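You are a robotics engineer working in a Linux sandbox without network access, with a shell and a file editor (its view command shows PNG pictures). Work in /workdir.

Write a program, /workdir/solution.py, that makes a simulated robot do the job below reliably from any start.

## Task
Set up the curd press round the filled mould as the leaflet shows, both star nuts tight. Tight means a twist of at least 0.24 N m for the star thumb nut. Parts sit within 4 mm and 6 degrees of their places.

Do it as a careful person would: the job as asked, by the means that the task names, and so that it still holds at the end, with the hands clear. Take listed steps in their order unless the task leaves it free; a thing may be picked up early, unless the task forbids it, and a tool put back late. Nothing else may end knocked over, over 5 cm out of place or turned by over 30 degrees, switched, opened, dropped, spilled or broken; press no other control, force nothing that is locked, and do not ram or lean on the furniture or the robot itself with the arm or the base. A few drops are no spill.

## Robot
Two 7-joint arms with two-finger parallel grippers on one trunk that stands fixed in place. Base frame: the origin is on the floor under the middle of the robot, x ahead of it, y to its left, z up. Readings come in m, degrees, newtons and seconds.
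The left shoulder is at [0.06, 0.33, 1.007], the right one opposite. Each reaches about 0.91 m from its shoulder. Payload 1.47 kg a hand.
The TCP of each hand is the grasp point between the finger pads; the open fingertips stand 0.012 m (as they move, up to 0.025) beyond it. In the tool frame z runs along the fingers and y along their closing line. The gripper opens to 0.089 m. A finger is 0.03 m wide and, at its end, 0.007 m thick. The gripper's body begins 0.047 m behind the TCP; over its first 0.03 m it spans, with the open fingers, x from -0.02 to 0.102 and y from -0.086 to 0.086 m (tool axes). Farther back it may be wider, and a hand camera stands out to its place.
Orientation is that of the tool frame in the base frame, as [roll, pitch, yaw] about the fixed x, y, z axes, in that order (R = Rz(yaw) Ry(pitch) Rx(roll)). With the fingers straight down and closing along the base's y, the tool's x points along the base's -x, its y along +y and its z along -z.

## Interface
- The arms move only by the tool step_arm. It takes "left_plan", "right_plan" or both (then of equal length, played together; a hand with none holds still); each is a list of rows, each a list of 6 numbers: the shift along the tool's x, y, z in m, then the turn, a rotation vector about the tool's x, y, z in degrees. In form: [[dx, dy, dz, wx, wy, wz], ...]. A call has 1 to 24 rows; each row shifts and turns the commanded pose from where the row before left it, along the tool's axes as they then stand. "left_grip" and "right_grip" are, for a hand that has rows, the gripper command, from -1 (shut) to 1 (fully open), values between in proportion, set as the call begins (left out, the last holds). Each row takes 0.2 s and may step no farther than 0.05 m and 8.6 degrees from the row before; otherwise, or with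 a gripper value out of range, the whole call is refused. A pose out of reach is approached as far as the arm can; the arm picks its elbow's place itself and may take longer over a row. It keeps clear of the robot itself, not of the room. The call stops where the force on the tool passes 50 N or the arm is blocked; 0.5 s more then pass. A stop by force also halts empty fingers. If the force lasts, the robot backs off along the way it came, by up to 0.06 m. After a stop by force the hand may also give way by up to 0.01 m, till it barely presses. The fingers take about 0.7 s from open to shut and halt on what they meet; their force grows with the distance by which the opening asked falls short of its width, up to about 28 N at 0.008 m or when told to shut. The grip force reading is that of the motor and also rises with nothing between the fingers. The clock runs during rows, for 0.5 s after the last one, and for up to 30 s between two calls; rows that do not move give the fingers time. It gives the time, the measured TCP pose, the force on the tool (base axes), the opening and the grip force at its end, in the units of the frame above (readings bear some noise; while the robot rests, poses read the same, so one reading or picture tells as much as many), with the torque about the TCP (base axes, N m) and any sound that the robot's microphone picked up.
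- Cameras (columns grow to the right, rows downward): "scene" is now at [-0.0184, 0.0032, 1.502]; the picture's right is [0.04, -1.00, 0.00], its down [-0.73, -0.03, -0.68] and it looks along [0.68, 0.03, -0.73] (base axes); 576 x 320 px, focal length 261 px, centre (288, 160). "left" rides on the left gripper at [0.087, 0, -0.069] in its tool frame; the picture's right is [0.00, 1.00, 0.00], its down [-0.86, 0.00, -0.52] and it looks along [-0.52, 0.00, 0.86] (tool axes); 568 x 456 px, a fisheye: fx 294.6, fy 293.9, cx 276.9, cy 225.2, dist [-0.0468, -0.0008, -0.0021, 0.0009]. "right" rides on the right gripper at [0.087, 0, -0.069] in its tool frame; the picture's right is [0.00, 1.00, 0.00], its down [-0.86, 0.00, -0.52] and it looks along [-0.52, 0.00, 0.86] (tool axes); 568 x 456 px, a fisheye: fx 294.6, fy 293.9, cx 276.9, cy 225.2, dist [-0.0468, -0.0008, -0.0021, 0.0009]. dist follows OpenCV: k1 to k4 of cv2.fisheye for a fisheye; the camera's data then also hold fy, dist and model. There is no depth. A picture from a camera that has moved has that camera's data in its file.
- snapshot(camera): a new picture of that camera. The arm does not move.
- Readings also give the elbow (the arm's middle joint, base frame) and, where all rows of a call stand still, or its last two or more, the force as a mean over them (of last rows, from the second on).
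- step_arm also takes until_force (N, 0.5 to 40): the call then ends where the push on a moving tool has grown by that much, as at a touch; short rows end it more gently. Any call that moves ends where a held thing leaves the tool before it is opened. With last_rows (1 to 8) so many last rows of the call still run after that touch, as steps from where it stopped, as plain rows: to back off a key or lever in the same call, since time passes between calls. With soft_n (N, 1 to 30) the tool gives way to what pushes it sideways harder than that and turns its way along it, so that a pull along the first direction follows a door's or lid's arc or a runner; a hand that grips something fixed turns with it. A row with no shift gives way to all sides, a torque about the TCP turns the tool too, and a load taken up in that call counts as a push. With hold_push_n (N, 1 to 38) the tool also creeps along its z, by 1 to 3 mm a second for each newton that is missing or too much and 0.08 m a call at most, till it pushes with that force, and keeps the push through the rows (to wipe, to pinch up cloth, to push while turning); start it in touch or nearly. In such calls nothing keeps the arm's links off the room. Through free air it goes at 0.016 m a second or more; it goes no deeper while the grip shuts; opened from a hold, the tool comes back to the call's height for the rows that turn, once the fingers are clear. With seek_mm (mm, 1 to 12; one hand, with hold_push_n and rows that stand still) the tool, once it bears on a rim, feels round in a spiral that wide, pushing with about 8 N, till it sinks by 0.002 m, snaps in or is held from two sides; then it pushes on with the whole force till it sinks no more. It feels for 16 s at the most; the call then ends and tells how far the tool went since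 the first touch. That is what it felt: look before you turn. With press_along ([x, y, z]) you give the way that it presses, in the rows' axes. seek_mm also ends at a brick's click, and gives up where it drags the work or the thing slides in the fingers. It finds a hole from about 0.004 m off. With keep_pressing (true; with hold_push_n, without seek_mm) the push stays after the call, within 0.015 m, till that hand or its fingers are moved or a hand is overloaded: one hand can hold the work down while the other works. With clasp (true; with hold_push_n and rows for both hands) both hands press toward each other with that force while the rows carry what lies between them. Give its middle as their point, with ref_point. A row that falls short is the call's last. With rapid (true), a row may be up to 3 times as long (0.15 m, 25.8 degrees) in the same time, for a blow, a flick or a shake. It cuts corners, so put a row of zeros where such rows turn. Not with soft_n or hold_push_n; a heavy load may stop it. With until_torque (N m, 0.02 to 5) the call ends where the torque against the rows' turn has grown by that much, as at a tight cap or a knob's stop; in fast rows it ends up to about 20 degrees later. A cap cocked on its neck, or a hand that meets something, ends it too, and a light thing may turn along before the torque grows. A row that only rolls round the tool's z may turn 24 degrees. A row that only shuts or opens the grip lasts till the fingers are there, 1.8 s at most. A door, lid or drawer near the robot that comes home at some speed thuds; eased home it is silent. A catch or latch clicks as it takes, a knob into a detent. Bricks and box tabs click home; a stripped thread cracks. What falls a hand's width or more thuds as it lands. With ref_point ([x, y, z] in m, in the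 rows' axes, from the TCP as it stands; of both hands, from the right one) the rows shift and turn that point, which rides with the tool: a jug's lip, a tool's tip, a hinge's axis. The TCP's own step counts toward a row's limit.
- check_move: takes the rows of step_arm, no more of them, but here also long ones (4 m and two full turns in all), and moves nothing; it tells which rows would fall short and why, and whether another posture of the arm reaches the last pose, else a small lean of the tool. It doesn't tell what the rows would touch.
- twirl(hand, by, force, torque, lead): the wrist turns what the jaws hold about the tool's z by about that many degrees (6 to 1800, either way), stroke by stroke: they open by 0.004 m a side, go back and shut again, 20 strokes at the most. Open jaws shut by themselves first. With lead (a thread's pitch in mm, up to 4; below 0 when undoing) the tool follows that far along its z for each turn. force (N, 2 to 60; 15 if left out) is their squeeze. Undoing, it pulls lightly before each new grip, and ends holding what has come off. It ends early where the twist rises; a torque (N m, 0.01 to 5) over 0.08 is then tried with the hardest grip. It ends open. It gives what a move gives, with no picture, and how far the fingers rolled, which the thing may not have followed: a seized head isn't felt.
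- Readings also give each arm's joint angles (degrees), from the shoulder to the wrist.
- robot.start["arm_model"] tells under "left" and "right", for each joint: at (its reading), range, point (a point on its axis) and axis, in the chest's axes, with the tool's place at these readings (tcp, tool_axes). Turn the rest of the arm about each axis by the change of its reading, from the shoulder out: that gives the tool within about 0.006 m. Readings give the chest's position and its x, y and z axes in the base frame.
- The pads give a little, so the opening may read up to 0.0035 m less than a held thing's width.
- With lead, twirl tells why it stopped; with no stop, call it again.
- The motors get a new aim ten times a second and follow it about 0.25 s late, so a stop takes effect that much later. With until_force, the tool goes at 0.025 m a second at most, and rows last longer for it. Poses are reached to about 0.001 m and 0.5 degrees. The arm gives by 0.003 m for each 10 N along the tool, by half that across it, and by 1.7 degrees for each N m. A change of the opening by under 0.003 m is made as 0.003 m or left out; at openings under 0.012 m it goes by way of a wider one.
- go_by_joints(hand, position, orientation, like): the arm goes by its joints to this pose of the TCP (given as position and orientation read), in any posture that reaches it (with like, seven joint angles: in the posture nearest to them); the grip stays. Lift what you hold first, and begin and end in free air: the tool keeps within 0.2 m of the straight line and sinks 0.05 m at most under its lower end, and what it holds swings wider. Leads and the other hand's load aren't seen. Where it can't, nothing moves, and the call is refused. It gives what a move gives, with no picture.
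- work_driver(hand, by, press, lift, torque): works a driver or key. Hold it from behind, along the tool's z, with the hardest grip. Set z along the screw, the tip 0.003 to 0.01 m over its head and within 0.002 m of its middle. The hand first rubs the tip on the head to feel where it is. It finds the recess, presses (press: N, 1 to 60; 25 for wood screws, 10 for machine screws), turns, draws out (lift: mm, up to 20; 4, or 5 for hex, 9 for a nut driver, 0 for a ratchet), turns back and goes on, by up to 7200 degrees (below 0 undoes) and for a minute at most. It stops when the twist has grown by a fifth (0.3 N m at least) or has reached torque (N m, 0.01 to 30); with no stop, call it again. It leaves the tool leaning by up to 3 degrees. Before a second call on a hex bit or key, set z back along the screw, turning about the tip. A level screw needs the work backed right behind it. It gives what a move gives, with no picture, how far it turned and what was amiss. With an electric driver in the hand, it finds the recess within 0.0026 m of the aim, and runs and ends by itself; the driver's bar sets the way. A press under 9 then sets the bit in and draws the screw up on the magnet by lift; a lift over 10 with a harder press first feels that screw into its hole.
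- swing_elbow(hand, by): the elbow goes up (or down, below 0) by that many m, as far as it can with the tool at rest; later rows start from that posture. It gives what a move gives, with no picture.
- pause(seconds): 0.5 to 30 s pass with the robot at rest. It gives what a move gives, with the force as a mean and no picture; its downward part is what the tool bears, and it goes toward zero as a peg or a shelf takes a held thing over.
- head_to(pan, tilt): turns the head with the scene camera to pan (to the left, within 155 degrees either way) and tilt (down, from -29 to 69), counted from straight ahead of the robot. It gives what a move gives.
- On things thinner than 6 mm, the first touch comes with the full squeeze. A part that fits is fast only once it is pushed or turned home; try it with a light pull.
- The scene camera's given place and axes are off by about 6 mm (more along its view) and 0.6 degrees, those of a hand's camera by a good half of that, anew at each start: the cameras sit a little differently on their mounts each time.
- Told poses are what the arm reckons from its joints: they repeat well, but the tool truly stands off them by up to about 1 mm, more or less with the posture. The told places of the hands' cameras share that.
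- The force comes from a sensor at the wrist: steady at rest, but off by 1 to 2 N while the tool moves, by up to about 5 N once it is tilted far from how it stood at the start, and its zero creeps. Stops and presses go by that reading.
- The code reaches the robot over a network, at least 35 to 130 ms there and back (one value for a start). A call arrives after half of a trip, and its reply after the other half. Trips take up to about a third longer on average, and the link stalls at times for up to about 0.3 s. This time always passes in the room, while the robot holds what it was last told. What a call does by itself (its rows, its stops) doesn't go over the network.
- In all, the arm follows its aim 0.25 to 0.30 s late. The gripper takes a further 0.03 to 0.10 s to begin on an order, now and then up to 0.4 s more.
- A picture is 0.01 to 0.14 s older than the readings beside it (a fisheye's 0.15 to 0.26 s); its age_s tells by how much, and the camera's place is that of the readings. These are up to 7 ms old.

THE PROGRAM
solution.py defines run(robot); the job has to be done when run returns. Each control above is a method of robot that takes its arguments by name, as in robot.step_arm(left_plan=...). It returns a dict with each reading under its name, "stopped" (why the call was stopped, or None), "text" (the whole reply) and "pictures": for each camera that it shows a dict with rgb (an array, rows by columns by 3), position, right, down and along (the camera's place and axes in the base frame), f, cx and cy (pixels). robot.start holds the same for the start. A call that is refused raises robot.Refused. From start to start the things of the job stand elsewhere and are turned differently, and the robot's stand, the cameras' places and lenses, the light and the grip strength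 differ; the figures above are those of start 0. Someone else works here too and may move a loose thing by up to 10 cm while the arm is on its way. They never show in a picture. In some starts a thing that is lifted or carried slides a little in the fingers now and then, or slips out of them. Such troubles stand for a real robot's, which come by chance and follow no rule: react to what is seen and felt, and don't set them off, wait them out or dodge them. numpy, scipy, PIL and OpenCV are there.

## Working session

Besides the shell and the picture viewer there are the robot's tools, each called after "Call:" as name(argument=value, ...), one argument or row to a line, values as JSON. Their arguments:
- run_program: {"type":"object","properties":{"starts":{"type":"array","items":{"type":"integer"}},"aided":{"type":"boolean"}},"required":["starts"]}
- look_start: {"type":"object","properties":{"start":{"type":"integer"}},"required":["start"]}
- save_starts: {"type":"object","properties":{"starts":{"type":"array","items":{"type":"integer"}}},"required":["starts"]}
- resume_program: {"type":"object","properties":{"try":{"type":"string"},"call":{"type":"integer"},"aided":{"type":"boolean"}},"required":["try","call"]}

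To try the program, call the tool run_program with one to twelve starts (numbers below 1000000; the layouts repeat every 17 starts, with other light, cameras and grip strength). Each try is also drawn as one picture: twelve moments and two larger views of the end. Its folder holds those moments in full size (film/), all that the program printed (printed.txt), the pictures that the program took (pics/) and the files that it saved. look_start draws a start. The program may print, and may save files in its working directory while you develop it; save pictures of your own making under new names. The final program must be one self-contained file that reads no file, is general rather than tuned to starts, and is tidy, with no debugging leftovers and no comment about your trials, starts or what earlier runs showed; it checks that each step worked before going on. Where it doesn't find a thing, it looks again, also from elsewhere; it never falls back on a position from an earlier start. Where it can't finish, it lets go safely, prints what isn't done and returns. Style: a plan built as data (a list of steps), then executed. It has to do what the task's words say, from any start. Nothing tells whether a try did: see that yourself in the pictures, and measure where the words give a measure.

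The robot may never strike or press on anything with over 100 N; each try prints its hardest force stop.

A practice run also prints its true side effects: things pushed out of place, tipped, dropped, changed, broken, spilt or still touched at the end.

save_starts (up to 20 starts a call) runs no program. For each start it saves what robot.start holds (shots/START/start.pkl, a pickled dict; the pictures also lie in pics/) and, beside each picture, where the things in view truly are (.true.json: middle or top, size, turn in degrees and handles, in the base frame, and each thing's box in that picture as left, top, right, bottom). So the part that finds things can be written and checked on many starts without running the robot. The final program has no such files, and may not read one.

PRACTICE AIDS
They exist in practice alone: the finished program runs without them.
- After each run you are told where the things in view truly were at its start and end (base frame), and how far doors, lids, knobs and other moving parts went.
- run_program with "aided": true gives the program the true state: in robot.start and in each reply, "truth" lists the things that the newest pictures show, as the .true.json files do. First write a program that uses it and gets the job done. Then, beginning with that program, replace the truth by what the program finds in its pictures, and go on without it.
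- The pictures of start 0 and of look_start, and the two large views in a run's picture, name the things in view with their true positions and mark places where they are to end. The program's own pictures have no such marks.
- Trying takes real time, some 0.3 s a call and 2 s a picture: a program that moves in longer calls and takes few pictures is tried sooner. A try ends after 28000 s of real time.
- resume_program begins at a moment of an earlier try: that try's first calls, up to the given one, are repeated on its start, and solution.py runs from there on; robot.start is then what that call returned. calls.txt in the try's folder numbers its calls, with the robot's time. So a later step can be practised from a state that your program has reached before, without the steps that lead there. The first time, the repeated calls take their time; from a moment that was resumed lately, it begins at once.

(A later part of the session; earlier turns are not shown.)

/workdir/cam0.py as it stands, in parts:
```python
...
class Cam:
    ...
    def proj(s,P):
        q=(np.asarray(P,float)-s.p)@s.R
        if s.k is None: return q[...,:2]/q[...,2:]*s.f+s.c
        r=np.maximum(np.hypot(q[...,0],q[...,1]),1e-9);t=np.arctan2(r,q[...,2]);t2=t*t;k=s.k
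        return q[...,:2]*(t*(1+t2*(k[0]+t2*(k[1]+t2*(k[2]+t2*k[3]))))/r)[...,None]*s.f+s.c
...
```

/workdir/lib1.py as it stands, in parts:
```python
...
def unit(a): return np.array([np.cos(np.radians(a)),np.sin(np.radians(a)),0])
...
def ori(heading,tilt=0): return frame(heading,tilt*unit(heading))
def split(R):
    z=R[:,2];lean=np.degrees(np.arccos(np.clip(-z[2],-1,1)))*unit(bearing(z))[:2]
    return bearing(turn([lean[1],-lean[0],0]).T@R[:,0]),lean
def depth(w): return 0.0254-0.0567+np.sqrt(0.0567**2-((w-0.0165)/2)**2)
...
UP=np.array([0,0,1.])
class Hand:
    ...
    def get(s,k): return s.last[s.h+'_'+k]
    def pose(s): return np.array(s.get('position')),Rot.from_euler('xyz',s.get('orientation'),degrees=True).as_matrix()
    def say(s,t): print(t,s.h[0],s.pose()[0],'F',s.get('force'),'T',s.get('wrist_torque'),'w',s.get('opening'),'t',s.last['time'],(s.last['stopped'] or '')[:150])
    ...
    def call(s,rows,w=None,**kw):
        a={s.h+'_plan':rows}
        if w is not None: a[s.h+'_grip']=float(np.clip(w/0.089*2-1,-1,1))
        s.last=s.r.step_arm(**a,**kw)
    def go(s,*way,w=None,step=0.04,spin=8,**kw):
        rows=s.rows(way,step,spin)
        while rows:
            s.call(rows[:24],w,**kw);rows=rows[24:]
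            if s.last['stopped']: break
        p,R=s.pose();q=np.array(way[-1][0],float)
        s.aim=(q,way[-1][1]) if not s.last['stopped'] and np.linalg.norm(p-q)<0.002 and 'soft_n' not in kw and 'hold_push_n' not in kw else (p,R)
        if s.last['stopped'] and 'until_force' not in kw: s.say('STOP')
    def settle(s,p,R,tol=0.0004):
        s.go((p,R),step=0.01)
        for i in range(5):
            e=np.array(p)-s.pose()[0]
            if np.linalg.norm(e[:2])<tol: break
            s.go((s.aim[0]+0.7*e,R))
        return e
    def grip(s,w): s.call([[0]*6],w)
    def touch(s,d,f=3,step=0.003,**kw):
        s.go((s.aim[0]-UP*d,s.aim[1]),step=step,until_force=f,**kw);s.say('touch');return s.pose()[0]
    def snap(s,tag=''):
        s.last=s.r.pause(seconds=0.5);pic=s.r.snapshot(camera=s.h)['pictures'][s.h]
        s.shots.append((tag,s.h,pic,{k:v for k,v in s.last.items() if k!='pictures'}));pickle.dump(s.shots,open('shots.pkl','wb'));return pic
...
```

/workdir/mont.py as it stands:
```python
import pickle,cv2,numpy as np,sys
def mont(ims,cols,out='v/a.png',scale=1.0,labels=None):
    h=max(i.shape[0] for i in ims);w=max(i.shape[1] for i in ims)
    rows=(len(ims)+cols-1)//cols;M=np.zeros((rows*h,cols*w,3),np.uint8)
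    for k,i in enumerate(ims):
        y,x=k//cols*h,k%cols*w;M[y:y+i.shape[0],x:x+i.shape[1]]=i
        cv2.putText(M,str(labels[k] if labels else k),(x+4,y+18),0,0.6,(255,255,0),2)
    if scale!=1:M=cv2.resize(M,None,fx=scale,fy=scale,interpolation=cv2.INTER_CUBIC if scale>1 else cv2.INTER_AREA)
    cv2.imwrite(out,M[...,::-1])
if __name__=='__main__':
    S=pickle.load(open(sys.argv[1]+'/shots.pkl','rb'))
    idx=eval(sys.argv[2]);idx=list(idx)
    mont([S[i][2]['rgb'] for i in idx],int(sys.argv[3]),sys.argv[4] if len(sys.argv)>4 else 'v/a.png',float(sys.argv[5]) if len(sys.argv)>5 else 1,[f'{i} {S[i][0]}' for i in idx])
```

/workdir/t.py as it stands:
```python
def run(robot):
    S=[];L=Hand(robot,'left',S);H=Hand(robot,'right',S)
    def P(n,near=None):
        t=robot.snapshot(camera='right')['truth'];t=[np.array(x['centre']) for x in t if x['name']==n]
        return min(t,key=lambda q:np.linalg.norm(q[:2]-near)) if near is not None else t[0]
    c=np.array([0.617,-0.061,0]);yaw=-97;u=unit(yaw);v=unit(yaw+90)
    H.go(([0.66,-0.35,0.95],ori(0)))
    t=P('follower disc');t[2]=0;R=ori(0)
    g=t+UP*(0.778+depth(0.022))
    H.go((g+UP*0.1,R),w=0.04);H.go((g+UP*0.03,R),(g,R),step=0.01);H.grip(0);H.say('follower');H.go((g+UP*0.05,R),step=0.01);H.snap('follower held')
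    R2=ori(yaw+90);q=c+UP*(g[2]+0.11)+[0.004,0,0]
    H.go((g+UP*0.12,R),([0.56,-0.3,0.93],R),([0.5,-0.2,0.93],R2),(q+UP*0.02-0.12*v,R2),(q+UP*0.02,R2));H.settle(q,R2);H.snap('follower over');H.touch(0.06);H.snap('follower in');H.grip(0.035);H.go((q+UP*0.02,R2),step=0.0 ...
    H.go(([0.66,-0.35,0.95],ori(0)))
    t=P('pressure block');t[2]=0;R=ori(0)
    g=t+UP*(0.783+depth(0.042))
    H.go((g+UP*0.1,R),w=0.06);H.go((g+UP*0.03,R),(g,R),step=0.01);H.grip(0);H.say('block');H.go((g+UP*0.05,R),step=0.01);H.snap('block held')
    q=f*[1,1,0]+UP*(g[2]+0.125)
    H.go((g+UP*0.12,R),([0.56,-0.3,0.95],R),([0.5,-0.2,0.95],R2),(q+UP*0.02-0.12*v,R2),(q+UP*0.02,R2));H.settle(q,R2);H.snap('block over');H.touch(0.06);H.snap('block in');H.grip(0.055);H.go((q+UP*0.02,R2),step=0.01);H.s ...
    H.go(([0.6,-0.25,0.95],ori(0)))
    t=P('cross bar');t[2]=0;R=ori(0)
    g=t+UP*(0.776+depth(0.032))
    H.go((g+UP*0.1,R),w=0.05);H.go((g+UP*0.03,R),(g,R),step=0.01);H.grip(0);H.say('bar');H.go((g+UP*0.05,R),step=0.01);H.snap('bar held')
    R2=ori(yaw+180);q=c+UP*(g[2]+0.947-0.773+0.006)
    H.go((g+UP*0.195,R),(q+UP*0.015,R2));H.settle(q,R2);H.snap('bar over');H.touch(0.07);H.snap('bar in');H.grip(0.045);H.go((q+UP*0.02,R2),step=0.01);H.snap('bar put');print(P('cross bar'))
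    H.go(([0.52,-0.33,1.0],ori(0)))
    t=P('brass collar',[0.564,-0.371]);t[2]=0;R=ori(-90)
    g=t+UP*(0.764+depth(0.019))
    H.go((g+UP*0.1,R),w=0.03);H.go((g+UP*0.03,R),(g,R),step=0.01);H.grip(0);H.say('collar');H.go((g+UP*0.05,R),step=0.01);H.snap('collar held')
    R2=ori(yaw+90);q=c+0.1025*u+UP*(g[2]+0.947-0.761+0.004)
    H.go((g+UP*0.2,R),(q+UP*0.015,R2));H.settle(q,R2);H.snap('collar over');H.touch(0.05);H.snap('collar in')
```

```bash
cd /workdir
python3 - <<'EOF'
s=open('t.py').read()
s=s.replace("    H.go(([0.66,-0.35,0.95],ori(0)))\n    t=P('follower disc')","    H.go(([0.72,-0.305,0.85],ori(0)))\n    t=P('follower disc')")
s=s.replace("t=P('brass collar',[0.564,-0.371]);t[2]=0;R=ori(-90)","t=P('brass collar',[0.564,-0.371])-0.005*unit(26);t[2]=0;R=ori(26)")
s=s.replace("q=c+0.1025*u+UP*(g[2]","q=c+0.1025*u-0.005*unit(yaw+90)+UP*(g[2]")
s=s.replace("H.settle(q,R2);H.snap('bar over');H.touch(0.07);","H.settle(q,R2);H.snap('bar over');H.touch(0.07);seek(H,3,4) if H.pose()[0][2]>0.97 else 0;H.touch(0.07);")
s='''def seek(H,mm,f,n=3):
    H.call([[0]*6]*n,hold_push_n=f,seek_mm=mm);H.aim=H.pose();H.say('seek');print(H.last['text'][:700])
'''+s
open('t.py','w').write(s)
EOF
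cat lib1.py t.py > solution.py
```

```text
(no output)
```

Call:
resume_program(
  try="009_start12",
  call=77,
  aided=true,
)

```text
start 12: the program ran to its end; ended at 214 s after 82 calls; force stops 0; side effects: cp collar1 is still touched; picture: runs/011_start12/film.png
truly, at the start (base frame, m): press base middle [0.617, -0.061, 0.854], turned -97.0 degrees; whey tray middle [0.605, 0.225, 0.769], turned -90.0 degrees; draining stand middle [0.73, 0.384, 0.77], turned 176.0 degrees; cheese mould middle [0.717, 0.144, 0.793], turned 27.0 degrees; follower disc middle [0.72, -0.305, 0.778], turned -90.0 degrees; pressure block middle [0.734, -0.395, 0.782], turned 118.0 degrees; cross bar middle [0.665, -0.228, 0.782], turned 0.0 degrees; brass collar middle [0.563, -0.428, 0.759], turned 179.0 degrees; brass collar middle [0.564, -0.371, 0.768], turned -91.0 degrees; star thumb nut middle [0.63, -0.3, 0.77], turned -90.0 degrees; star thumb nut middle [0.591, -0.358, 0.77], turned -177.0 degrees
truly, at the end (base frame, m): press base middle [0.617, -0.061, 0.854], turned -97.0 degrees; whey tray middle [0.617, -0.062, 0.797], turned -97.0 degrees; draining stand middle [0.619, -0.062, 0.804], turned 163.0 degrees; cheese mould middle [0.619, -0.063, 0.833], turned 42.0 degrees; follower disc middle [0.619, -0.063, 0.861], turned -100.0 degrees; pressure block middle [0.618, -0.063, 0.875], turned 123.0 degrees; cross bar middle [0.617, -0.062, 0.905], turned 83.0 degrees; brass collar middle [0.563, -0.428, 0.759], turned 179.0 degrees; brass collar middle [0.608, -0.165, 0.954], turned -119.0 degrees; star thumb nut middle [0.63, -0.3, 0.77], turned -90.0 degrees; star thumb nut middle [0.591, -0.358, 0.77], turned -178.0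 degrees; dairy board middle [0.7, -0.02, 0.761], turned -90.0 degrees; curd press leaflet middle [0.975, -0.02, 0.883], turned -90.0 degrees
follower r [ 0.6676 -0.368   0.8045] F [-0.5, 0.1, 0.2] T [-0.02, -0.1, 0.01] w 0.022 t 118.1 
touch r [ 0.6205 -0.0603  0.9065] F [-0.1, -0.1, -0.5] T [0.01, -0.02, 0.0] w 0.022 t 130.0 stopped in row 5 (right hand): the force on the tool changed by as much as was asked; the commanded pose now lies on the row's line, as far along as t
[ 0.618 -0.063  0.861]
block r [ 0.7334 -0.3966  0.8083] F [-0.1, 0.5, 0.1] T [-0.06, -0.01, 0.0] w 0.0415 t 144.8 
touch r [ 0.618  -0.0624  0.9217] F [-0.6, 0.1, -0.3] T [-0.01, -0.09, 0.0] w 0.0415 t 157.6 stopped in row 6 (right hand): the force on the tool changed by as much as was asked; the commanded pose now lies on the row's line, as far along as t
[ 0.618 -0.063  0.875]
bar r [ 0.6651 -0.2293  0.8013] F [0.3, 0.2, 1.4] T [-0.04, -0.2, 0.01] w 0.0319 t 173.0 
touch r [ 0.6168 -0.0606  0.9244] F [0.1, 0.0, 0.7] T [-0.02, 0.01, 0.03] w 0.0319 t 187.7 stopped in row 21 (right hand): the force on the tool changed by as much as was asked; the commanded pose now lies on the row's line, as far along as 
touch r [ 0.6169 -0.0605  0.9244] F [0.0, 0.0, 0.6] T [-0.01, -0.01, 0.02] w 0.0319 t 188.8 stopped in row 3 (right hand): the force on the tool changed by as much as was asked; the commanded pose now lies on the row's line, as far along as t
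[ 0.617 -0.062  0.905]
collar r [ 0.5592 -0.3728  0.7895] F [-0.7, 1.6, 0.1] T [0.0, 0.07, 0.01] w 0.0201 t 203.1 
touch r [ 0.5999 -0.1624  0.9748] F [0.1, 0.1, 0.6] T [-0.03, 0.01, 0.0] w 0.0201 t 212.4 stopped in row 3 (right hand): the force on the tool changed by as much as was asked; the commanded pose now lies on the row's line, as far along as t
```

```bash
cd /workdir; python3 mont.py runs/011_start12 "[1,2,3,5,6,9,10,13,14]" 3 v/a.png; tail -12 runs/011_start12/calls.txt
```

```text
148 202.0 s step_arm
149 203.1 s step_arm
150 204.9 s step_arm
151 206.0 s pause
152 206.1 s snapshot
153 208.9 s step_arm
154 209.9 s step_arm
155 211.0 s pause
156 211.1 s snapshot
157 212.4 s step_arm
158 213.5 s pause
159 213.6 s snapshot
```

View /workdir/v/a.png

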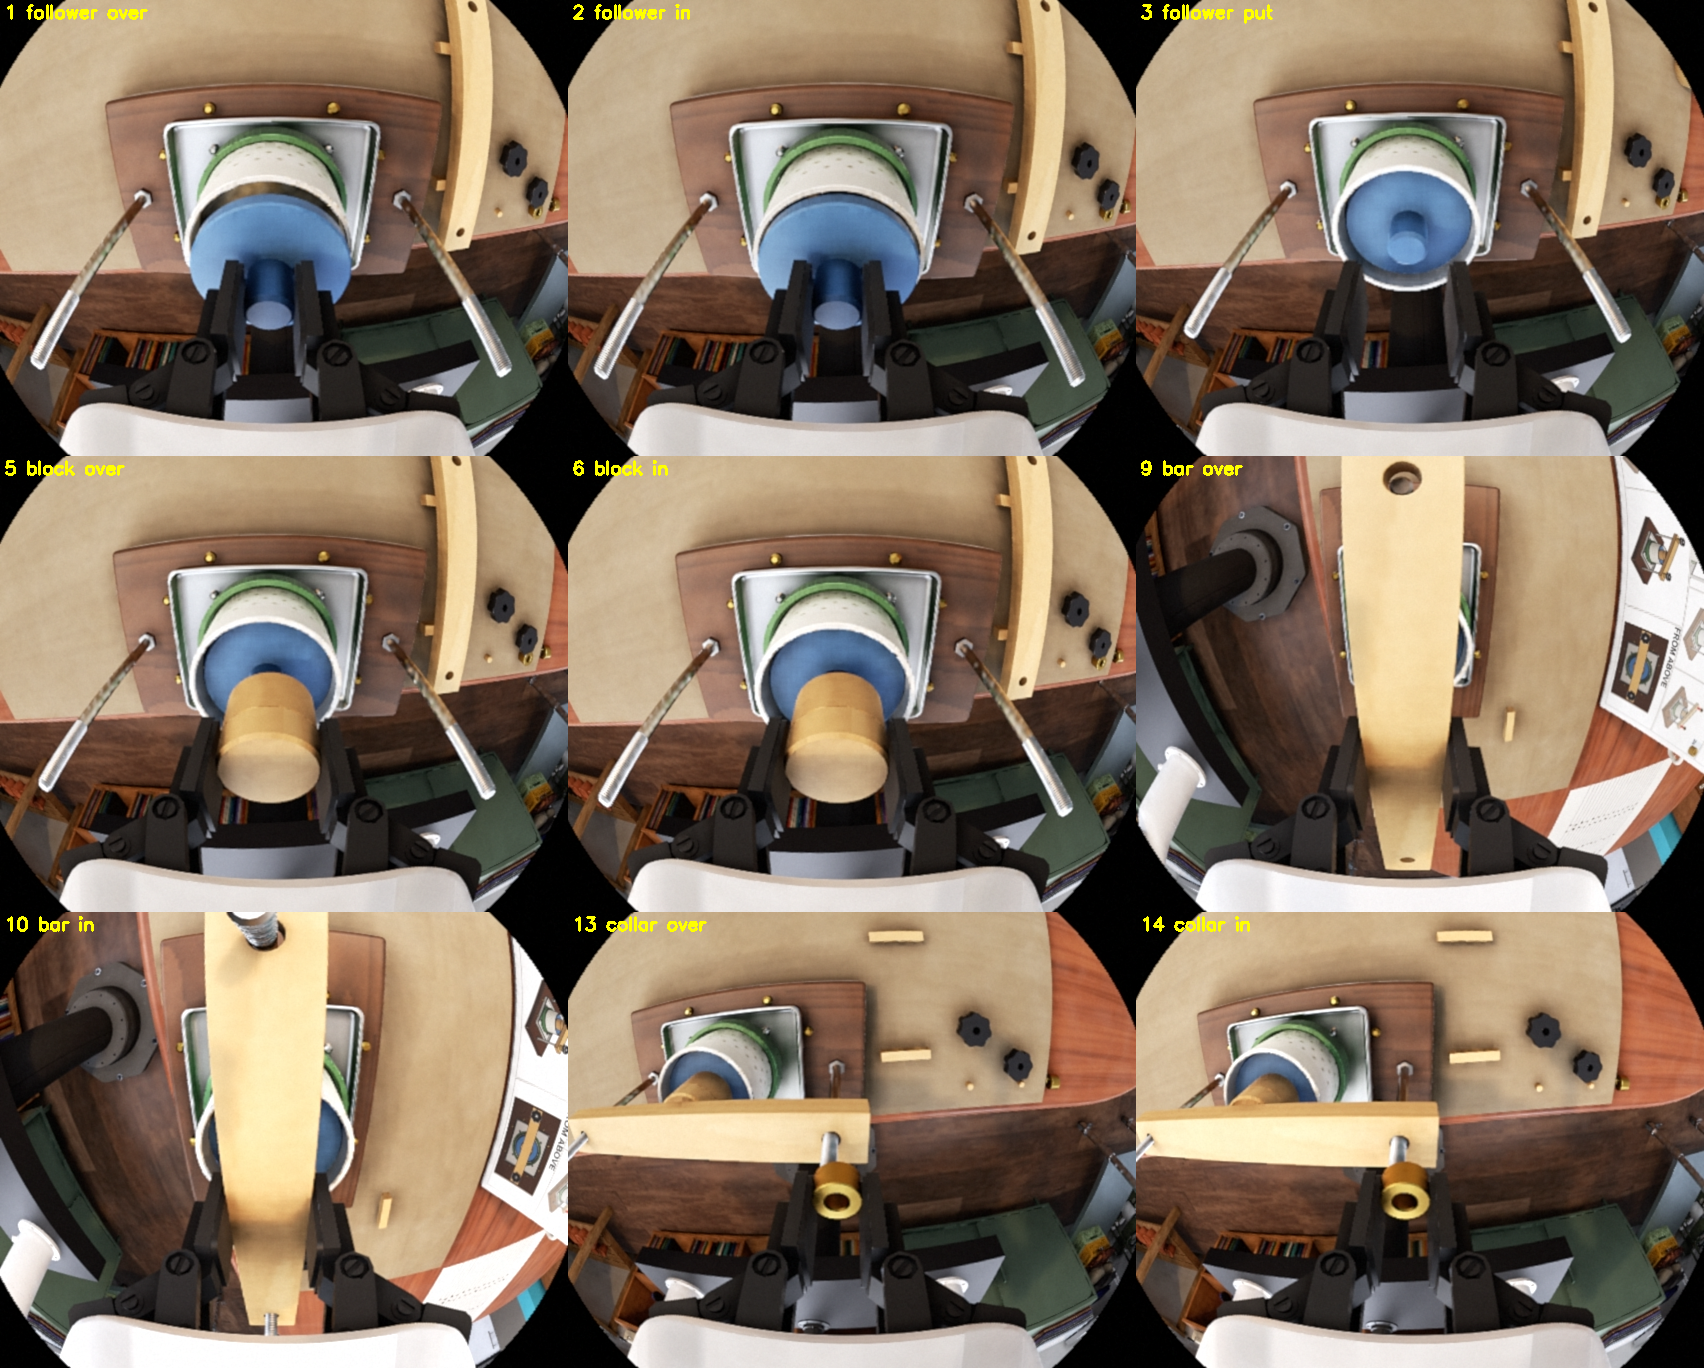

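```bash
cd /workdir; cat > t.py <<'EOF'
def seek(H,mm,f,n=3):
    H.call([[0]*6]*n,hold_push_n=f,seek_mm=mm);H.aim=H.pose();H.say('seek');print(H.last['text'][:300],'...',H.last['text'][-300:])
def tw(H,**k):
    H.last=H.r.twirl(hand=H.h,**k);H.aim=H.pose();H.say('twirl');print(k,H.last['text'][:400],'...',H.last['text'][-300:],H.get('joint angles'),[x for x in H.last if 'left' not in x and 'right' not in x])
def run(robot):
    S=[];L=Hand(robot,'left',S);H=Hand(robot,'right',S)
    def P(n,near=None):
        t=robot.snapshot(camera='right')['truth'];t=[np.array(x['centre']) for x in t if x['name']==n]
        return min(t,key=lambda q:np.linalg.norm(q[:2]-near)) if near is not None else t[0]
    c=np.array([0.617,-0.061,0]);yaw=-97;u=unit(yaw);v=unit(yaw+90)
    seek(H,5,4);H.touch(0.04);H.snap('collar down');H.grip(0.03);H.go((H.aim[0]+UP*0.05,H.aim[1]));H.snap('collar put')
    rod=P('brass collar',[0.6,-0.16]);print(rod,P('press base'));rod[2]=0
    R=ori(-45);H.go(([0.62,-0.3,1.0],R),([0.63,-0.3,0.85],R),w=0.05)
    t=P('star thumb nut',[0.63,-0.3]);t[2]=0
    g=t+UP*(0.7665+depth(0.036))
    H.go((g+UP*0.03,R),(g,R),step=0.01);H.grip(0);H.say('nut');H.go((g+UP*0.05,R),step=0.01);H.snap('nut held')
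    R2=ori(yaw+90);q=rod+UP*(g[2]+0.947-0.761+0.004)
    H.go((g+UP*0.2,R),(q+UP*0.015,R2));H.settle(q,R2);H.snap('nut over');print(P('star thumb nut',[0.6,-0.16]));H.touch(0.03);H.snap('nut in');print(P('star thumb nut',[0.6,-0.16]))
EOF
cat lib1.py t.py > solution.py
```

```text
(no output)
```

Call:
resume_program(
  try="011_start12",
  call=159,
  aided=true,
)

```text
start 12: the program ran to its end; ended at 249 s after 30 calls; force stops 0; side effects: cp nut0 is still touched; picture: runs/012_start12/film.png
truly, at the start (base frame, m): press base middle [0.617, -0.061, 0.854], turned -97.0 degrees; whey tray middle [0.605, 0.225, 0.769], turned -90.0 degrees; draining stand middle [0.73, 0.384, 0.77], turned 176.0 degrees; cheese mould middle [0.717, 0.144, 0.793], turned 27.0 degrees; follower disc middle [0.72, -0.305, 0.778], turned -90.0 degrees; pressure block middle [0.734, -0.395, 0.782], turned 118.0 degrees; cross bar middle [0.665, -0.228, 0.782], turned 0.0 degrees; brass collar middle [0.563, -0.428, 0.759], turned 179.0 degrees; brass collar middle [0.564, -0.371, 0.768], turned -91.0 degrees; star thumb nut middle [0.63, -0.3, 0.77], turned -90.0 degrees; star thumb nut middle [0.591, -0.358, 0.77], turned -177.0 degrees
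truly, at the end (base frame, m): press base middle [0.617, -0.061, 0.854], turned -97.0 degrees; whey tray middle [0.617, -0.062, 0.797], turned -97.0 degrees; draining stand middle [0.619, -0.062, 0.804], turned 163.0 degrees; cheese mould middle [0.619, -0.063, 0.833], turned 42.0 degrees; follower disc middle [0.619, -0.063, 0.861], turned -100.0 degrees; pressure block middle [0.618, -0.062, 0.875], turned 123.0 degrees; cross bar middle [0.618, -0.061, 0.906], turned 83.0 degrees; brass collar middle [0.563, -0.428, 0.759], turned 179.0 degrees; brass collar middle [0.606, -0.161, 0.914], turned -119.0 degrees; star thumb nut middle [0.604, -0.162, 0.956], turned -52.0 degrees; star thumb nut middle [0.591, -0.358, 0.77], turned -178.0 degrees; dairy board middle [0.7, -0.02, 0.761], turned -90.0 degrees; curd press leaflet middle [0.975, -0.02, 0.883], turned -90.0 degrees
seek r [ 0.5976 -0.1582  0.9357] F [-0.7, 0.0, 1.2] T [0.01, -0.08, 0.0] w 0.0201 t 223.2 stopped in row 3 (right hand): it sank and bears again, or is held from two sides; the commanded pose is now the measured one
time: 223.2
left_position: [0.42, 0.4502, 1.0789]
left_orientation: [-180.0, 0.1, -0.1]
left_force: [-0.4, -0.4, -0.2]
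left_mean force: [-0.41, -0.35, -0.25]
left_wrist_torque: [0.05, -0.04, 0.0]
left_opening: 0.0887
left_grasp_force: 0.1
left_joint angles: [1.1, -20.0, -16.0, 117.7, -5.5, 81.7, -13 ... the first touch: [-0.0027, 0.0041, -0.0394]
chest position: [-0.0001, 0.0, 1.007]
chest axes: [[1.0, 0.0, 0.0], [0.0, 1.0, 0.0], [0.0, 0.0, 1.0]]
head pan, tilt: [-2.4, 46.0]
stopped in row 3 (right hand): it sank and bears again, or is held from two sides; the commanded pose is now the measured one
touch r [ 0.5979 -0.1581  0.9357] F [-0.5, -0.2, 0.7] T [0.0, -0.07, 0.0] w 0.0201 t 224.3 stopped in row 2 (right hand): the force on the tool changed by as much as was asked; the commanded pose now lies on the row's line, as far along as t
[ 0.605 -0.161  0.914] [ 0.617 -0.061  0.854]
nut r [ 0.6292 -0.3004  0.7914] F [-0.3, 0.0, 0.4] T [-0.01, -0.04, 0.0] w 0.0369 t 234.7 
[ 0.603 -0.163  0.96 ]
touch r [ 0.6056 -0.1602  0.9765] F [-0.1, 0.6, 0.2] T [0.02, -0.06, 0.0] w 0.0369 t 247.4 stopped in row 4 (right hand): the force on the tool changed by as much as was asked; the commanded pose now lies on the row's line, as far along as t
[ 0.604 -0.162  0.956]
```

```bash
cd /workdir; tail -3 runs/012_start12/calls.txt; cat > t.py <<'EOF'
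def txt(H): return ' | '.join(l for l in H.last['text'].split('\n') if not l.startswith(('left_','right_','chest','head','time')))
def seek(H,mm,f,n=3):
    H.call([[0]*6]*n,hold_push_n=f,seek_mm=mm);H.aim=H.pose();H.say('seek');print(txt(H))
def tw(H,**k):
    H.last=H.r.twirl(hand=H.h,**k);H.aim=H.pose();H.say('twirl');print(k,txt(H),H.get('joint angles'),[x for x in H.last if 'left' not in x and 'right' not in x])
def run(robot):
    S=[];L=Hand(robot,'left',S);H=Hand(robot,'right',S)
    H.last=robot.pause(seconds=0.5);H.aim=H.pose()
    def N():
        t=robot.snapshot(camera='right')['truth'];print([(x['centre'],x['yaw'],x['tilt']) for x in t if x['centre'][2]>0.89])
    seek(H,3,4);N()
    for i in range(4):
        H.call([[0,0,0,0,0,8]]*5,hold_push_n=4);H.say('turn');N()
    H.snap('turned')
    tw(H,by=360,lead=1.25,torque=0.3);N();H.snap('tw')
    tw(H,by=1800,lead=1.25,torque=0.3);N();H.snap('tw')
EOF
cat lib1.py t.py > solution.py
```

```text
187 248.5 s pause
188 248.6 s snapshot
189 248.7 s snapshot
```

Call:
resume_program(
  try="012_start12",
  call=189,
  aided=true,
)

```text
start 12: the program ran to its end; ended at 367 s after 21 calls; force stops 0; side effects: none; picture: runs/013_start12/film.png
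truly, at the start (base frame, m): press base middle [0.617, -0.061, 0.854], turned -97.0 degrees; whey tray middle [0.605, 0.225, 0.769], turned -90.0 degrees; draining stand middle [0.73, 0.384, 0.77], turned 176.0 degrees; cheese mould middle [0.717, 0.144, 0.793], turned 27.0 degrees; follower disc middle [0.72, -0.305, 0.778], turned -90.0 degrees; pressure block middle [0.734, -0.395, 0.782], turned 118.0 degrees; cross bar middle [0.665, -0.228, 0.782], turned 0.0 degrees; brass collar middle [0.563, -0.428, 0.759], turned 179.0 degrees; brass collar middle [0.564, -0.371, 0.768], turned -91.0 degrees; star thumb nut middle [0.63, -0.3, 0.77], turned -90.0 degrees; star thumb nut middle [0.591, -0.358, 0.77], turned -177.0 degrees
truly, at the end (base frame, m): press base middle [0.617, -0.062, 0.854], turned -97.0 degrees; whey tray middle [0.617, -0.062, 0.797], turned -97.0 degrees; draining stand middle [0.619, -0.062, 0.804], turned 163.0 degrees; cheese mould middle [0.619, -0.063, 0.833], turned 42.0 degrees; follower disc middle [0.619, -0.062, 0.861], turned -100.0 degrees; pressure block middle [0.618, -0.062, 0.875], turned 123.0 degrees; cross bar middle [0.618, -0.062, 0.906], turned 83.0 degrees; brass collar middle [0.563, -0.428, 0.759], turned 179.0 degrees; brass collar middle [0.606, -0.161, 0.914], turned -119.0 degrees; star thumb nut middle [0.605, -0.161, 0.938], turned 174.0 degrees; star thumb nut middle [0.591, -0.358, 0.77], turned -178.0 degrees; dairy board middle [0.7, -0.02, 0.761], turned -90.0 degrees; curd press leaflet middle [0.975, -0.02, 0.883], turned -90.0 degrees
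seek r [ 0.606  -0.1587  0.965 ] F [0.5, 0.7, 0.8] T [-0.05, -0.02, 0.0] w 0.0369 t 254.1 stopped in row 3 (right hand): it sank and bears again, or is held from two sides; the commanded pose is now the measured one
right joints allow a turn about the tool's z of: [150.0, -230.0] | the right tool went since the first touch: [0.0, 0.0017, -0.0114] | stopped in row 3 (right hand): it sank and bears again, or is held from two sides; the commanded pose is now the measured one
[([0.618, -0.062, 0.906], 83.0, 5), ([0.605, -0.161, 0.914], -119.0, 5), ([0.605, -0.161, 0.944], -52.0, 0)]
turn r [ 0.6056 -0.1596  0.9651] F [-2.1, -1.7, 3.9] T [-0.01, 0.0, 0.04] w 0.0369 t 255.8 
[([0.618, -0.062, 0.906], 83.0, 5), ([0.605, -0.161, 0.914], -119.0, 5), ([0.605, -0.161, 0.944], -92.0, 0)]
turn r [ 0.6047 -0.1601  0.9649] F [-3.1, -1.2, 3.2] T [-0.03, 0.18, 0.04] w 0.0369 t 257.7 
[([0.618, -0.062, 0.906], 83.0, 5), ([0.605, -0.161, 0.914], -119.0, 5), ([0.605, -0.161, 0.944], -132.0, 0)]
turn r [ 0.604  -0.1598  0.9648] F [-5.8, -2.1, 4.0] T [0.03, 0.19, 0.04] w 0.0369 t 259.4 
[([0.618, -0.062, 0.906], 83.0, 5), ([0.605, -0.161, 0.914], -119.0, 5), ([0.605, -0.161, 0.944], -172.0, 0)]
turn r [ 0.6039 -0.1593  0.9646] F [-7.3, -1.5, 2.8] T [-0.04, 0.06, 0.03] w 0.0369 t 261.3 
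[([0.618, -0.062, 0.906], 83.0, 5), ([0.606, -0.161, 0.914], -119.0, 5), ([0.605, -0.161, 0.943], 148.0, 0)]
twirl r [ 0.6055 -0.1588  0.9634] F [-0.3, -0.1, 0.3] T [0.02, -0.05, 0.0] w 0.0549 t 299.4 
{'by': 360, 'lead': 1.25, 'torque': 0.3} fingers rolled: 360.0 | strokes: 4 [19.7, 19.2, -2.2, 93.0, -0.4, 67.0, 5.0] ['stopped', 'text', 'time', 'chest position', 'chest axes', 'head pan, tilt', 'fingers rolled', 'strokes', 'truth', 'pictures']
[([0.618, -0.062, 0.906], 83.0, 5), ([0.606, -0.161, 0.914], -119.0, 5), ([0.605, -0.161, 0.942], 149.0, 0)]
twirl r [ 0.6042 -0.1596  0.959 ] F [-0.2, 0.1, 0.4] T [-0.02, -0.04, -0.01] w 0.0549 t 365.4 
{'by': 1800, 'lead': 1.25, 'torque': 0.3} fingers rolled: 1060.0 | strokes: 7 [30.5, 19.6, -15.1, 93.9, 4.8, 66.3, 161.8] ['stopped', 'text', 'time', 'chest position', 'chest axes', 'head pan, tilt', 'fingers rolled', 'strokes', 'truth', 'pictures']
[([0.618, -0.062, 0.906], 83.0, 5), ([0.606, -0.161, 0.914], -119.0, 5), ([0.605, -0.161, 0.938], 174.0, 0)]
```

```bash
cd /workdir
python3 - <<'EOF'
import pickle,cv2
from mont import mont
ims=[];lab=[]
for r,idx in(('006_start12',(0,1,2)),('006_start7',(0,1,4)),('006_start9',(0,1,2))):
    S=pickle.load(open(f'runs/{r}/shots.pkl','rb'))
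    for i in idx: ims.append(cv2.resize(S[i][2]['rgb'][125:325,160:400],None,fx=2,fy=2,interpolation=cv2.INTER_CUBIC));lab.append(f'{r} {i}')
mont(ims,3,'v/a.png',1,lab)
EOF
python3 mont.py runs/004_start0 "range(15,21)" 3 v/b.png
```

```text
(no output)
```

View /workdir/v/a.png

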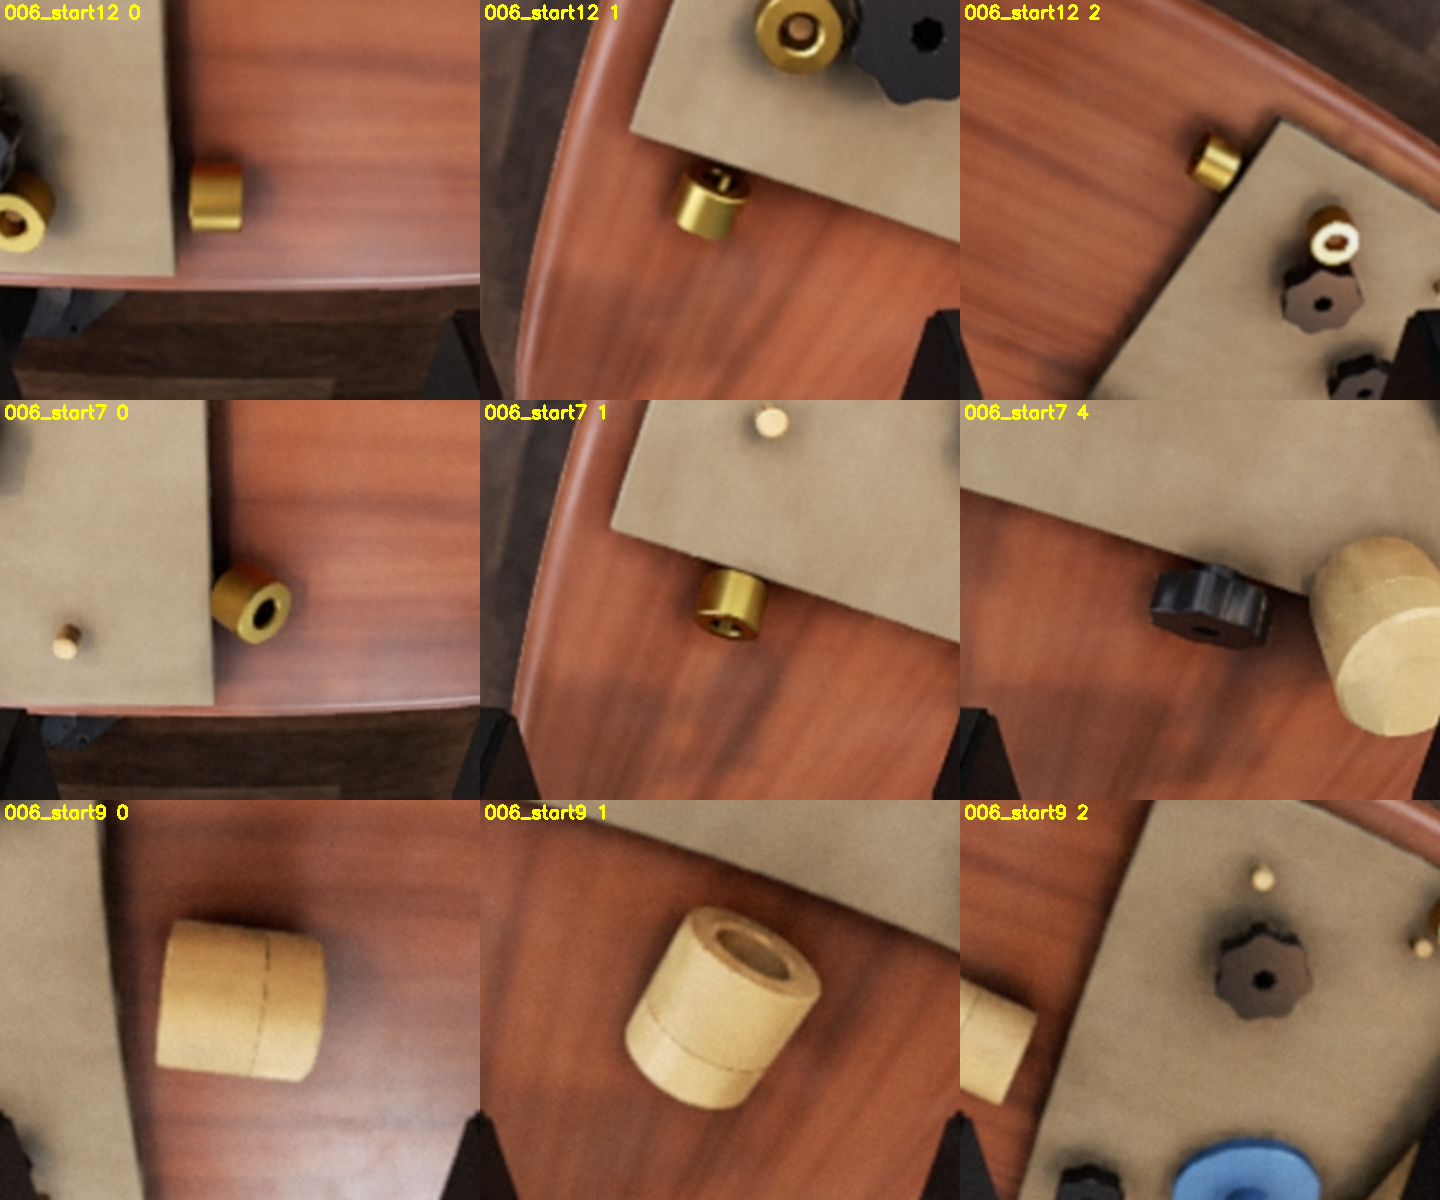

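View /workdir/v/b.png

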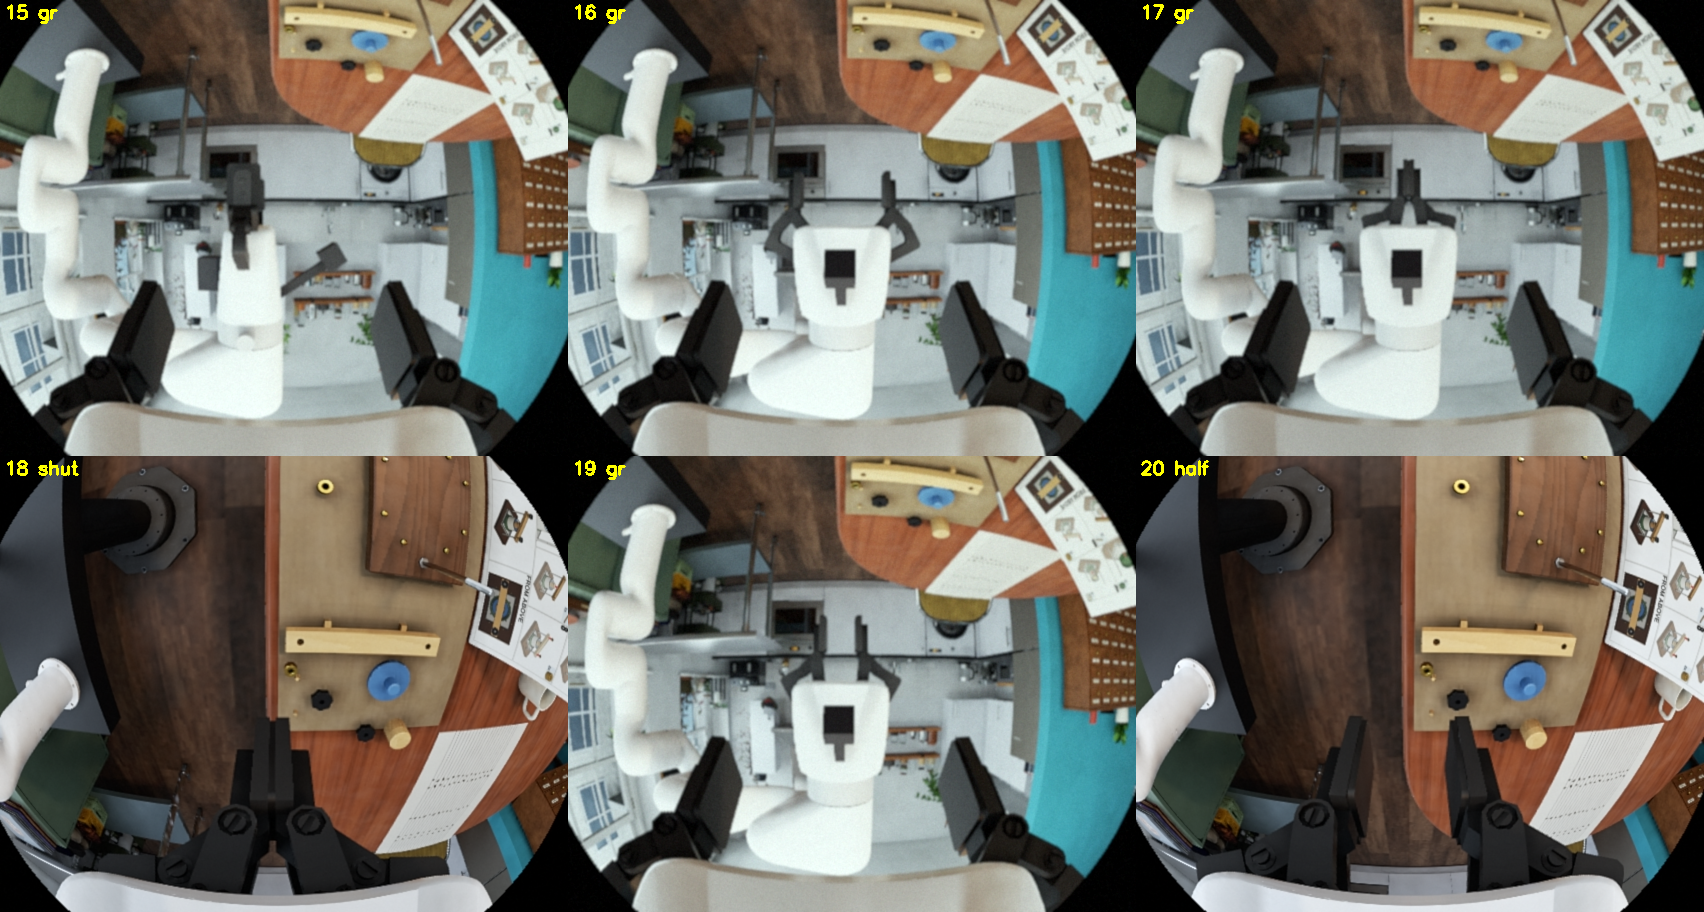

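```bash
cd /workdir; grep -n "gr" runs/004_start0/solution.py | tail -8; tail -30 runs/004_start0/printed.txt | head -14; cat > t2.py <<'EOF'
import pickle,cv2,numpy as np
from cam0 import *
from mont import mont
S=pickle.load(open('runs/004_start0/shots.pkl','rb'))
ims=[]
for i in (15,16,17,19):
    c=Cam(S[i][2]);print(c.p,c.R[:,2])
    a=np.arange(-0.15,0.15,0.0007);b=np.arange(0.30,-0.05,-0.0007);A,B=np.meshgrid(a,b)
    P=np.stack([0.53+A,-0.15+0*A,1.1+B],-1);uv=c.proj(P).astype(np.float32)
    im=cv2.remap(c.rgb,uv[...,0],uv[...,1],cv2.INTER_CUBIC)
    for k in range(-14,15,2):
        x=int((k*0.01+0.15)/0.0007);im[::3,x]=(255,0,0);cv2.putText(im,str(k),(x-8,495),0,0.35,(255,255,0),1)
    for k in range(-4,30,2):
        y=int((0.30-k*0.01)/0.0007);im[y,::3]=(255,0,0);cv2.putText(im,str(k),(2,y),0,0.35,(255,255,0),1)
    ims.append(im)
mont(ims,4,'v/a.png',1.0)
EOF
python3 t2.py
```

```text
53:    b.last=b.r.step_arm(**{h+'_plan':[[0]*6]*n,h+'_grip':g}); print('grip',g,b.last[h+'_opening'],b.last[h+'_grasp_force'],b.last[h+'_position'],b.last[h+'_force'],b.last['time'])
69:    # left camera views the right gripper
72:    look2(b,'left',[0.53,-0.15,1.15],0.32,Rl,'gr')
73:    b.go('right',[0.53,-0.15,1.1],ori(90)); b.snap('left','gr')
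74:    grip(b,'right',-1); b.snap('left','gr'); b.snap('right','shut')
75:    grip(b,'right',-0.3); b.snap('left','gr'); b.snap('right','half')
84:    grip(b,'right',-1); b.snap('right','rod')
88:    grip(b,'right',0)
go right [ 0.6 -0.3  0.9] err mm [0.4 1.  0.8] deg [ 0.1 -0.   0. ] F [0.3, 0.0, 0.2] J [-3.6, 17.3, 7.6, 106.3, -2.7, 56.6, 5.1] t 42.5 []
go right [ 0.7  -0.35  0.86] err mm [0.  1.2 0.1] deg [ 0. -0.  0.] F [-0.2, -0.3, 0.1] J [-5.5, 39.3, 5.3, 79.1, -3.8, 61.8, 0.4] t 45.7 []
go right [ 0.7  -0.35  0.86] err mm [-0.5 -0.7 -0.6] deg [ 0.   0.  -0.1] F [-0.3, -0.4, -0.1] J [-16.8, 41.0, 21.2, 78.9, -15.4, 62.8, -83.3] t 50.0 []
go right [ 0.6  -0.3   0.84] err mm [ 0.6 -0.7 -0.4] deg [-0.  -0.1  0. ] F [0.1, -0.5, -0.2] J [-19.0, 24.1, 24.2, 109.7, -12.9, 48.7, -78.1] t 53.2 []
go right [ 0.57 -0.31  0.82] err mm [-0.7  0.5  0.3] deg [0.3 0.2 0.2] F [-0.3, -0.2, 0.5] J [-6.7, 19.3, 9.3, 118.3, -4.1, 42.9, 5.0] t 57.6 []
go right [ 0.6  -0.27  0.84] err mm [ 0.7 -0.5 -0.4] deg [-0.2  0.1 -0. ] F [-0.2, -0.5, 0.1] J [10.3, 22.7, -4.4, 109.2, 1.9, 48.3, 95.0] t 61.9 []
go right [ 0.7  -0.3   0.86] err mm [ 0.1  0.6 -0.2] deg [-0.2  0.2  0.1] F [0.2, -0.4, 0.5] J [6.3, 39.6, -4.9, 78.5, 3.3, 62.2, 90.8] t 64.3 []
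go right [ 0.5 -0.3  1.1] err mm [-2.2 -0.3 -0.8] deg [ 0.3 -0.4  0.1] F [-0.1, -0.3, 0.6] J [9.4, -7.8, -5.1, 103.9, -0.4, 83.5, 94.2] t 67.9 []
go right [ 0.5  -0.15  1.1 ] err mm [ 1.1 -0.2 -0.5] deg [-0.   0.4  0. ] F [-0.2, -0.1, 0.1] J [19.7, 0.2, 2.4, 94.8, 0.2, 85.3, 22.1] t 71.1 []
go left [0.53   0.0661 1.1885] err mm [ 1.7  0.5 -0.2] deg [ 0.1  0.3 -0.1] F [-0.2, 0.2, -0.2] J [3.1, -0.5, 4.7, 99.9, 60.0, 78.7, 86.0] t 74.7 []
go right [ 0.53 -0.15  1.1 ] err mm [-0.2  0.4 -0.3] deg [ 0.  -0.   0.3] F [-0.5, -0.1, 0.1] J [17.1, 5.5, 4.2, 88.6, -0.3, 85.9, -69.0] t 79.1 []
grip -1 0.0 18.7 [0.5297, -0.1496, 1.0996] [-0.5, -0.2, 0.0] 81.6
grip -0.3 0.0307 0.2 [0.5297, -0.1496, 1.0996] [-0.5, -0.2, 0.0] 84.9
go left [0.45 0.35 1.1 ] err mm [ 0.9  0.2 -0.2] deg [-0.1 -0.2 -0.3] F [-0.1, -0.1, -0.1] J [-1.8, -16.7, -1.1, 112.3, -0.2, 84.2, -3.1] t 90.9 []
[0.532  0.1704 1.1496] [-0.0019 -1.      0.002 ]
[0.531  0.1707 1.1499] [ 0.0064 -1.      0.0026]
[0.5311 0.1705 1.1499] [ 0.0067 -1.      0.0022]
[0.5311 0.1705 1.1499] [ 0.0067 -1.      0.0023]
```

View /workdir/v/a.png

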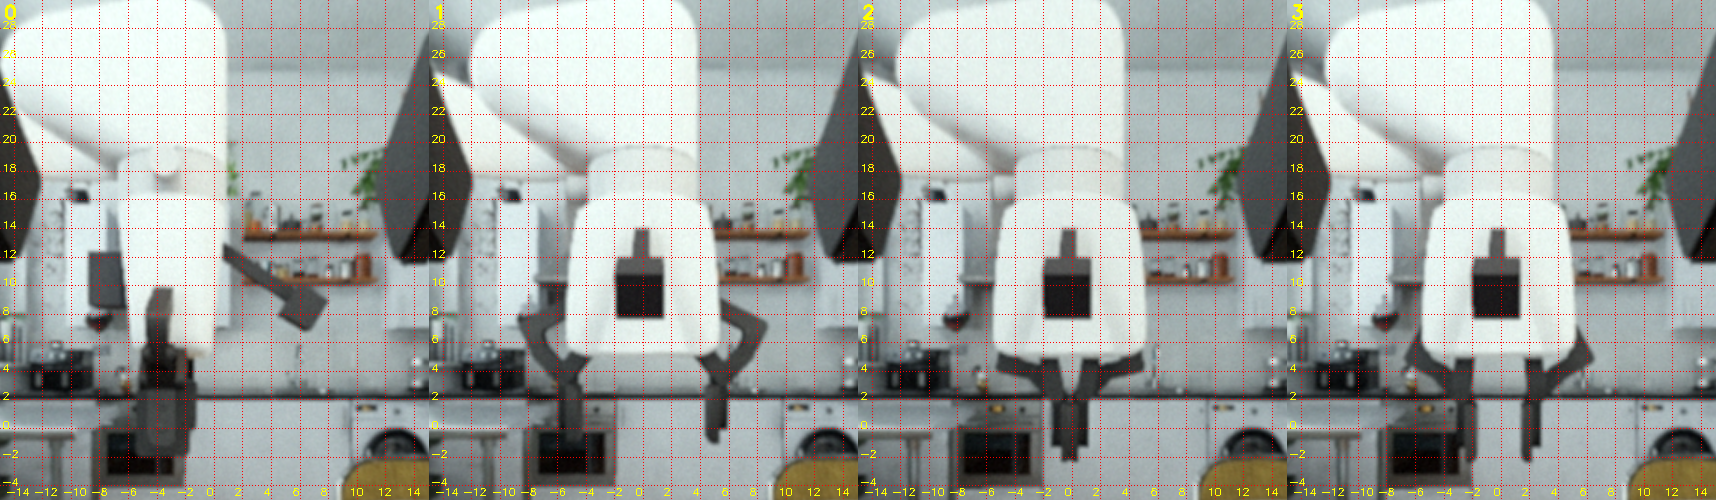

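```bash
cd /workdir; python3 -c "
import pickle
S=pickle.load(open('runs/006_start15/shots.pkl','rb'));print([(i,s[0]) for i,s in enumerate(S)])"; python3 mont.py runs/006_start15 "[2,3,7,15,19,23]" 3 v/a.png
```

```text
[(0, 'stand pre'), (1, 'stand held'), (2, 'stand side'), (3, 'stand side'), (4, 'follower pre'), (5, 'follower held'), (6, 'follower side'), (7, 'follower side'), (8, 'block pre'), (9, 'block held'), (10, 'block side'), (11, 'block side'), (12, 'nut pre'), (13, 'nut held'), (14, 'nut side'), (15, 'nut side'), (16, 'collar pre'), (17, 'collar held'), (18, 'collar side'), (19, 'collar side'), (20, 'bar pre'), (21, 'bar held'), (22, 'bar side'), (23, 'bar side')]
```

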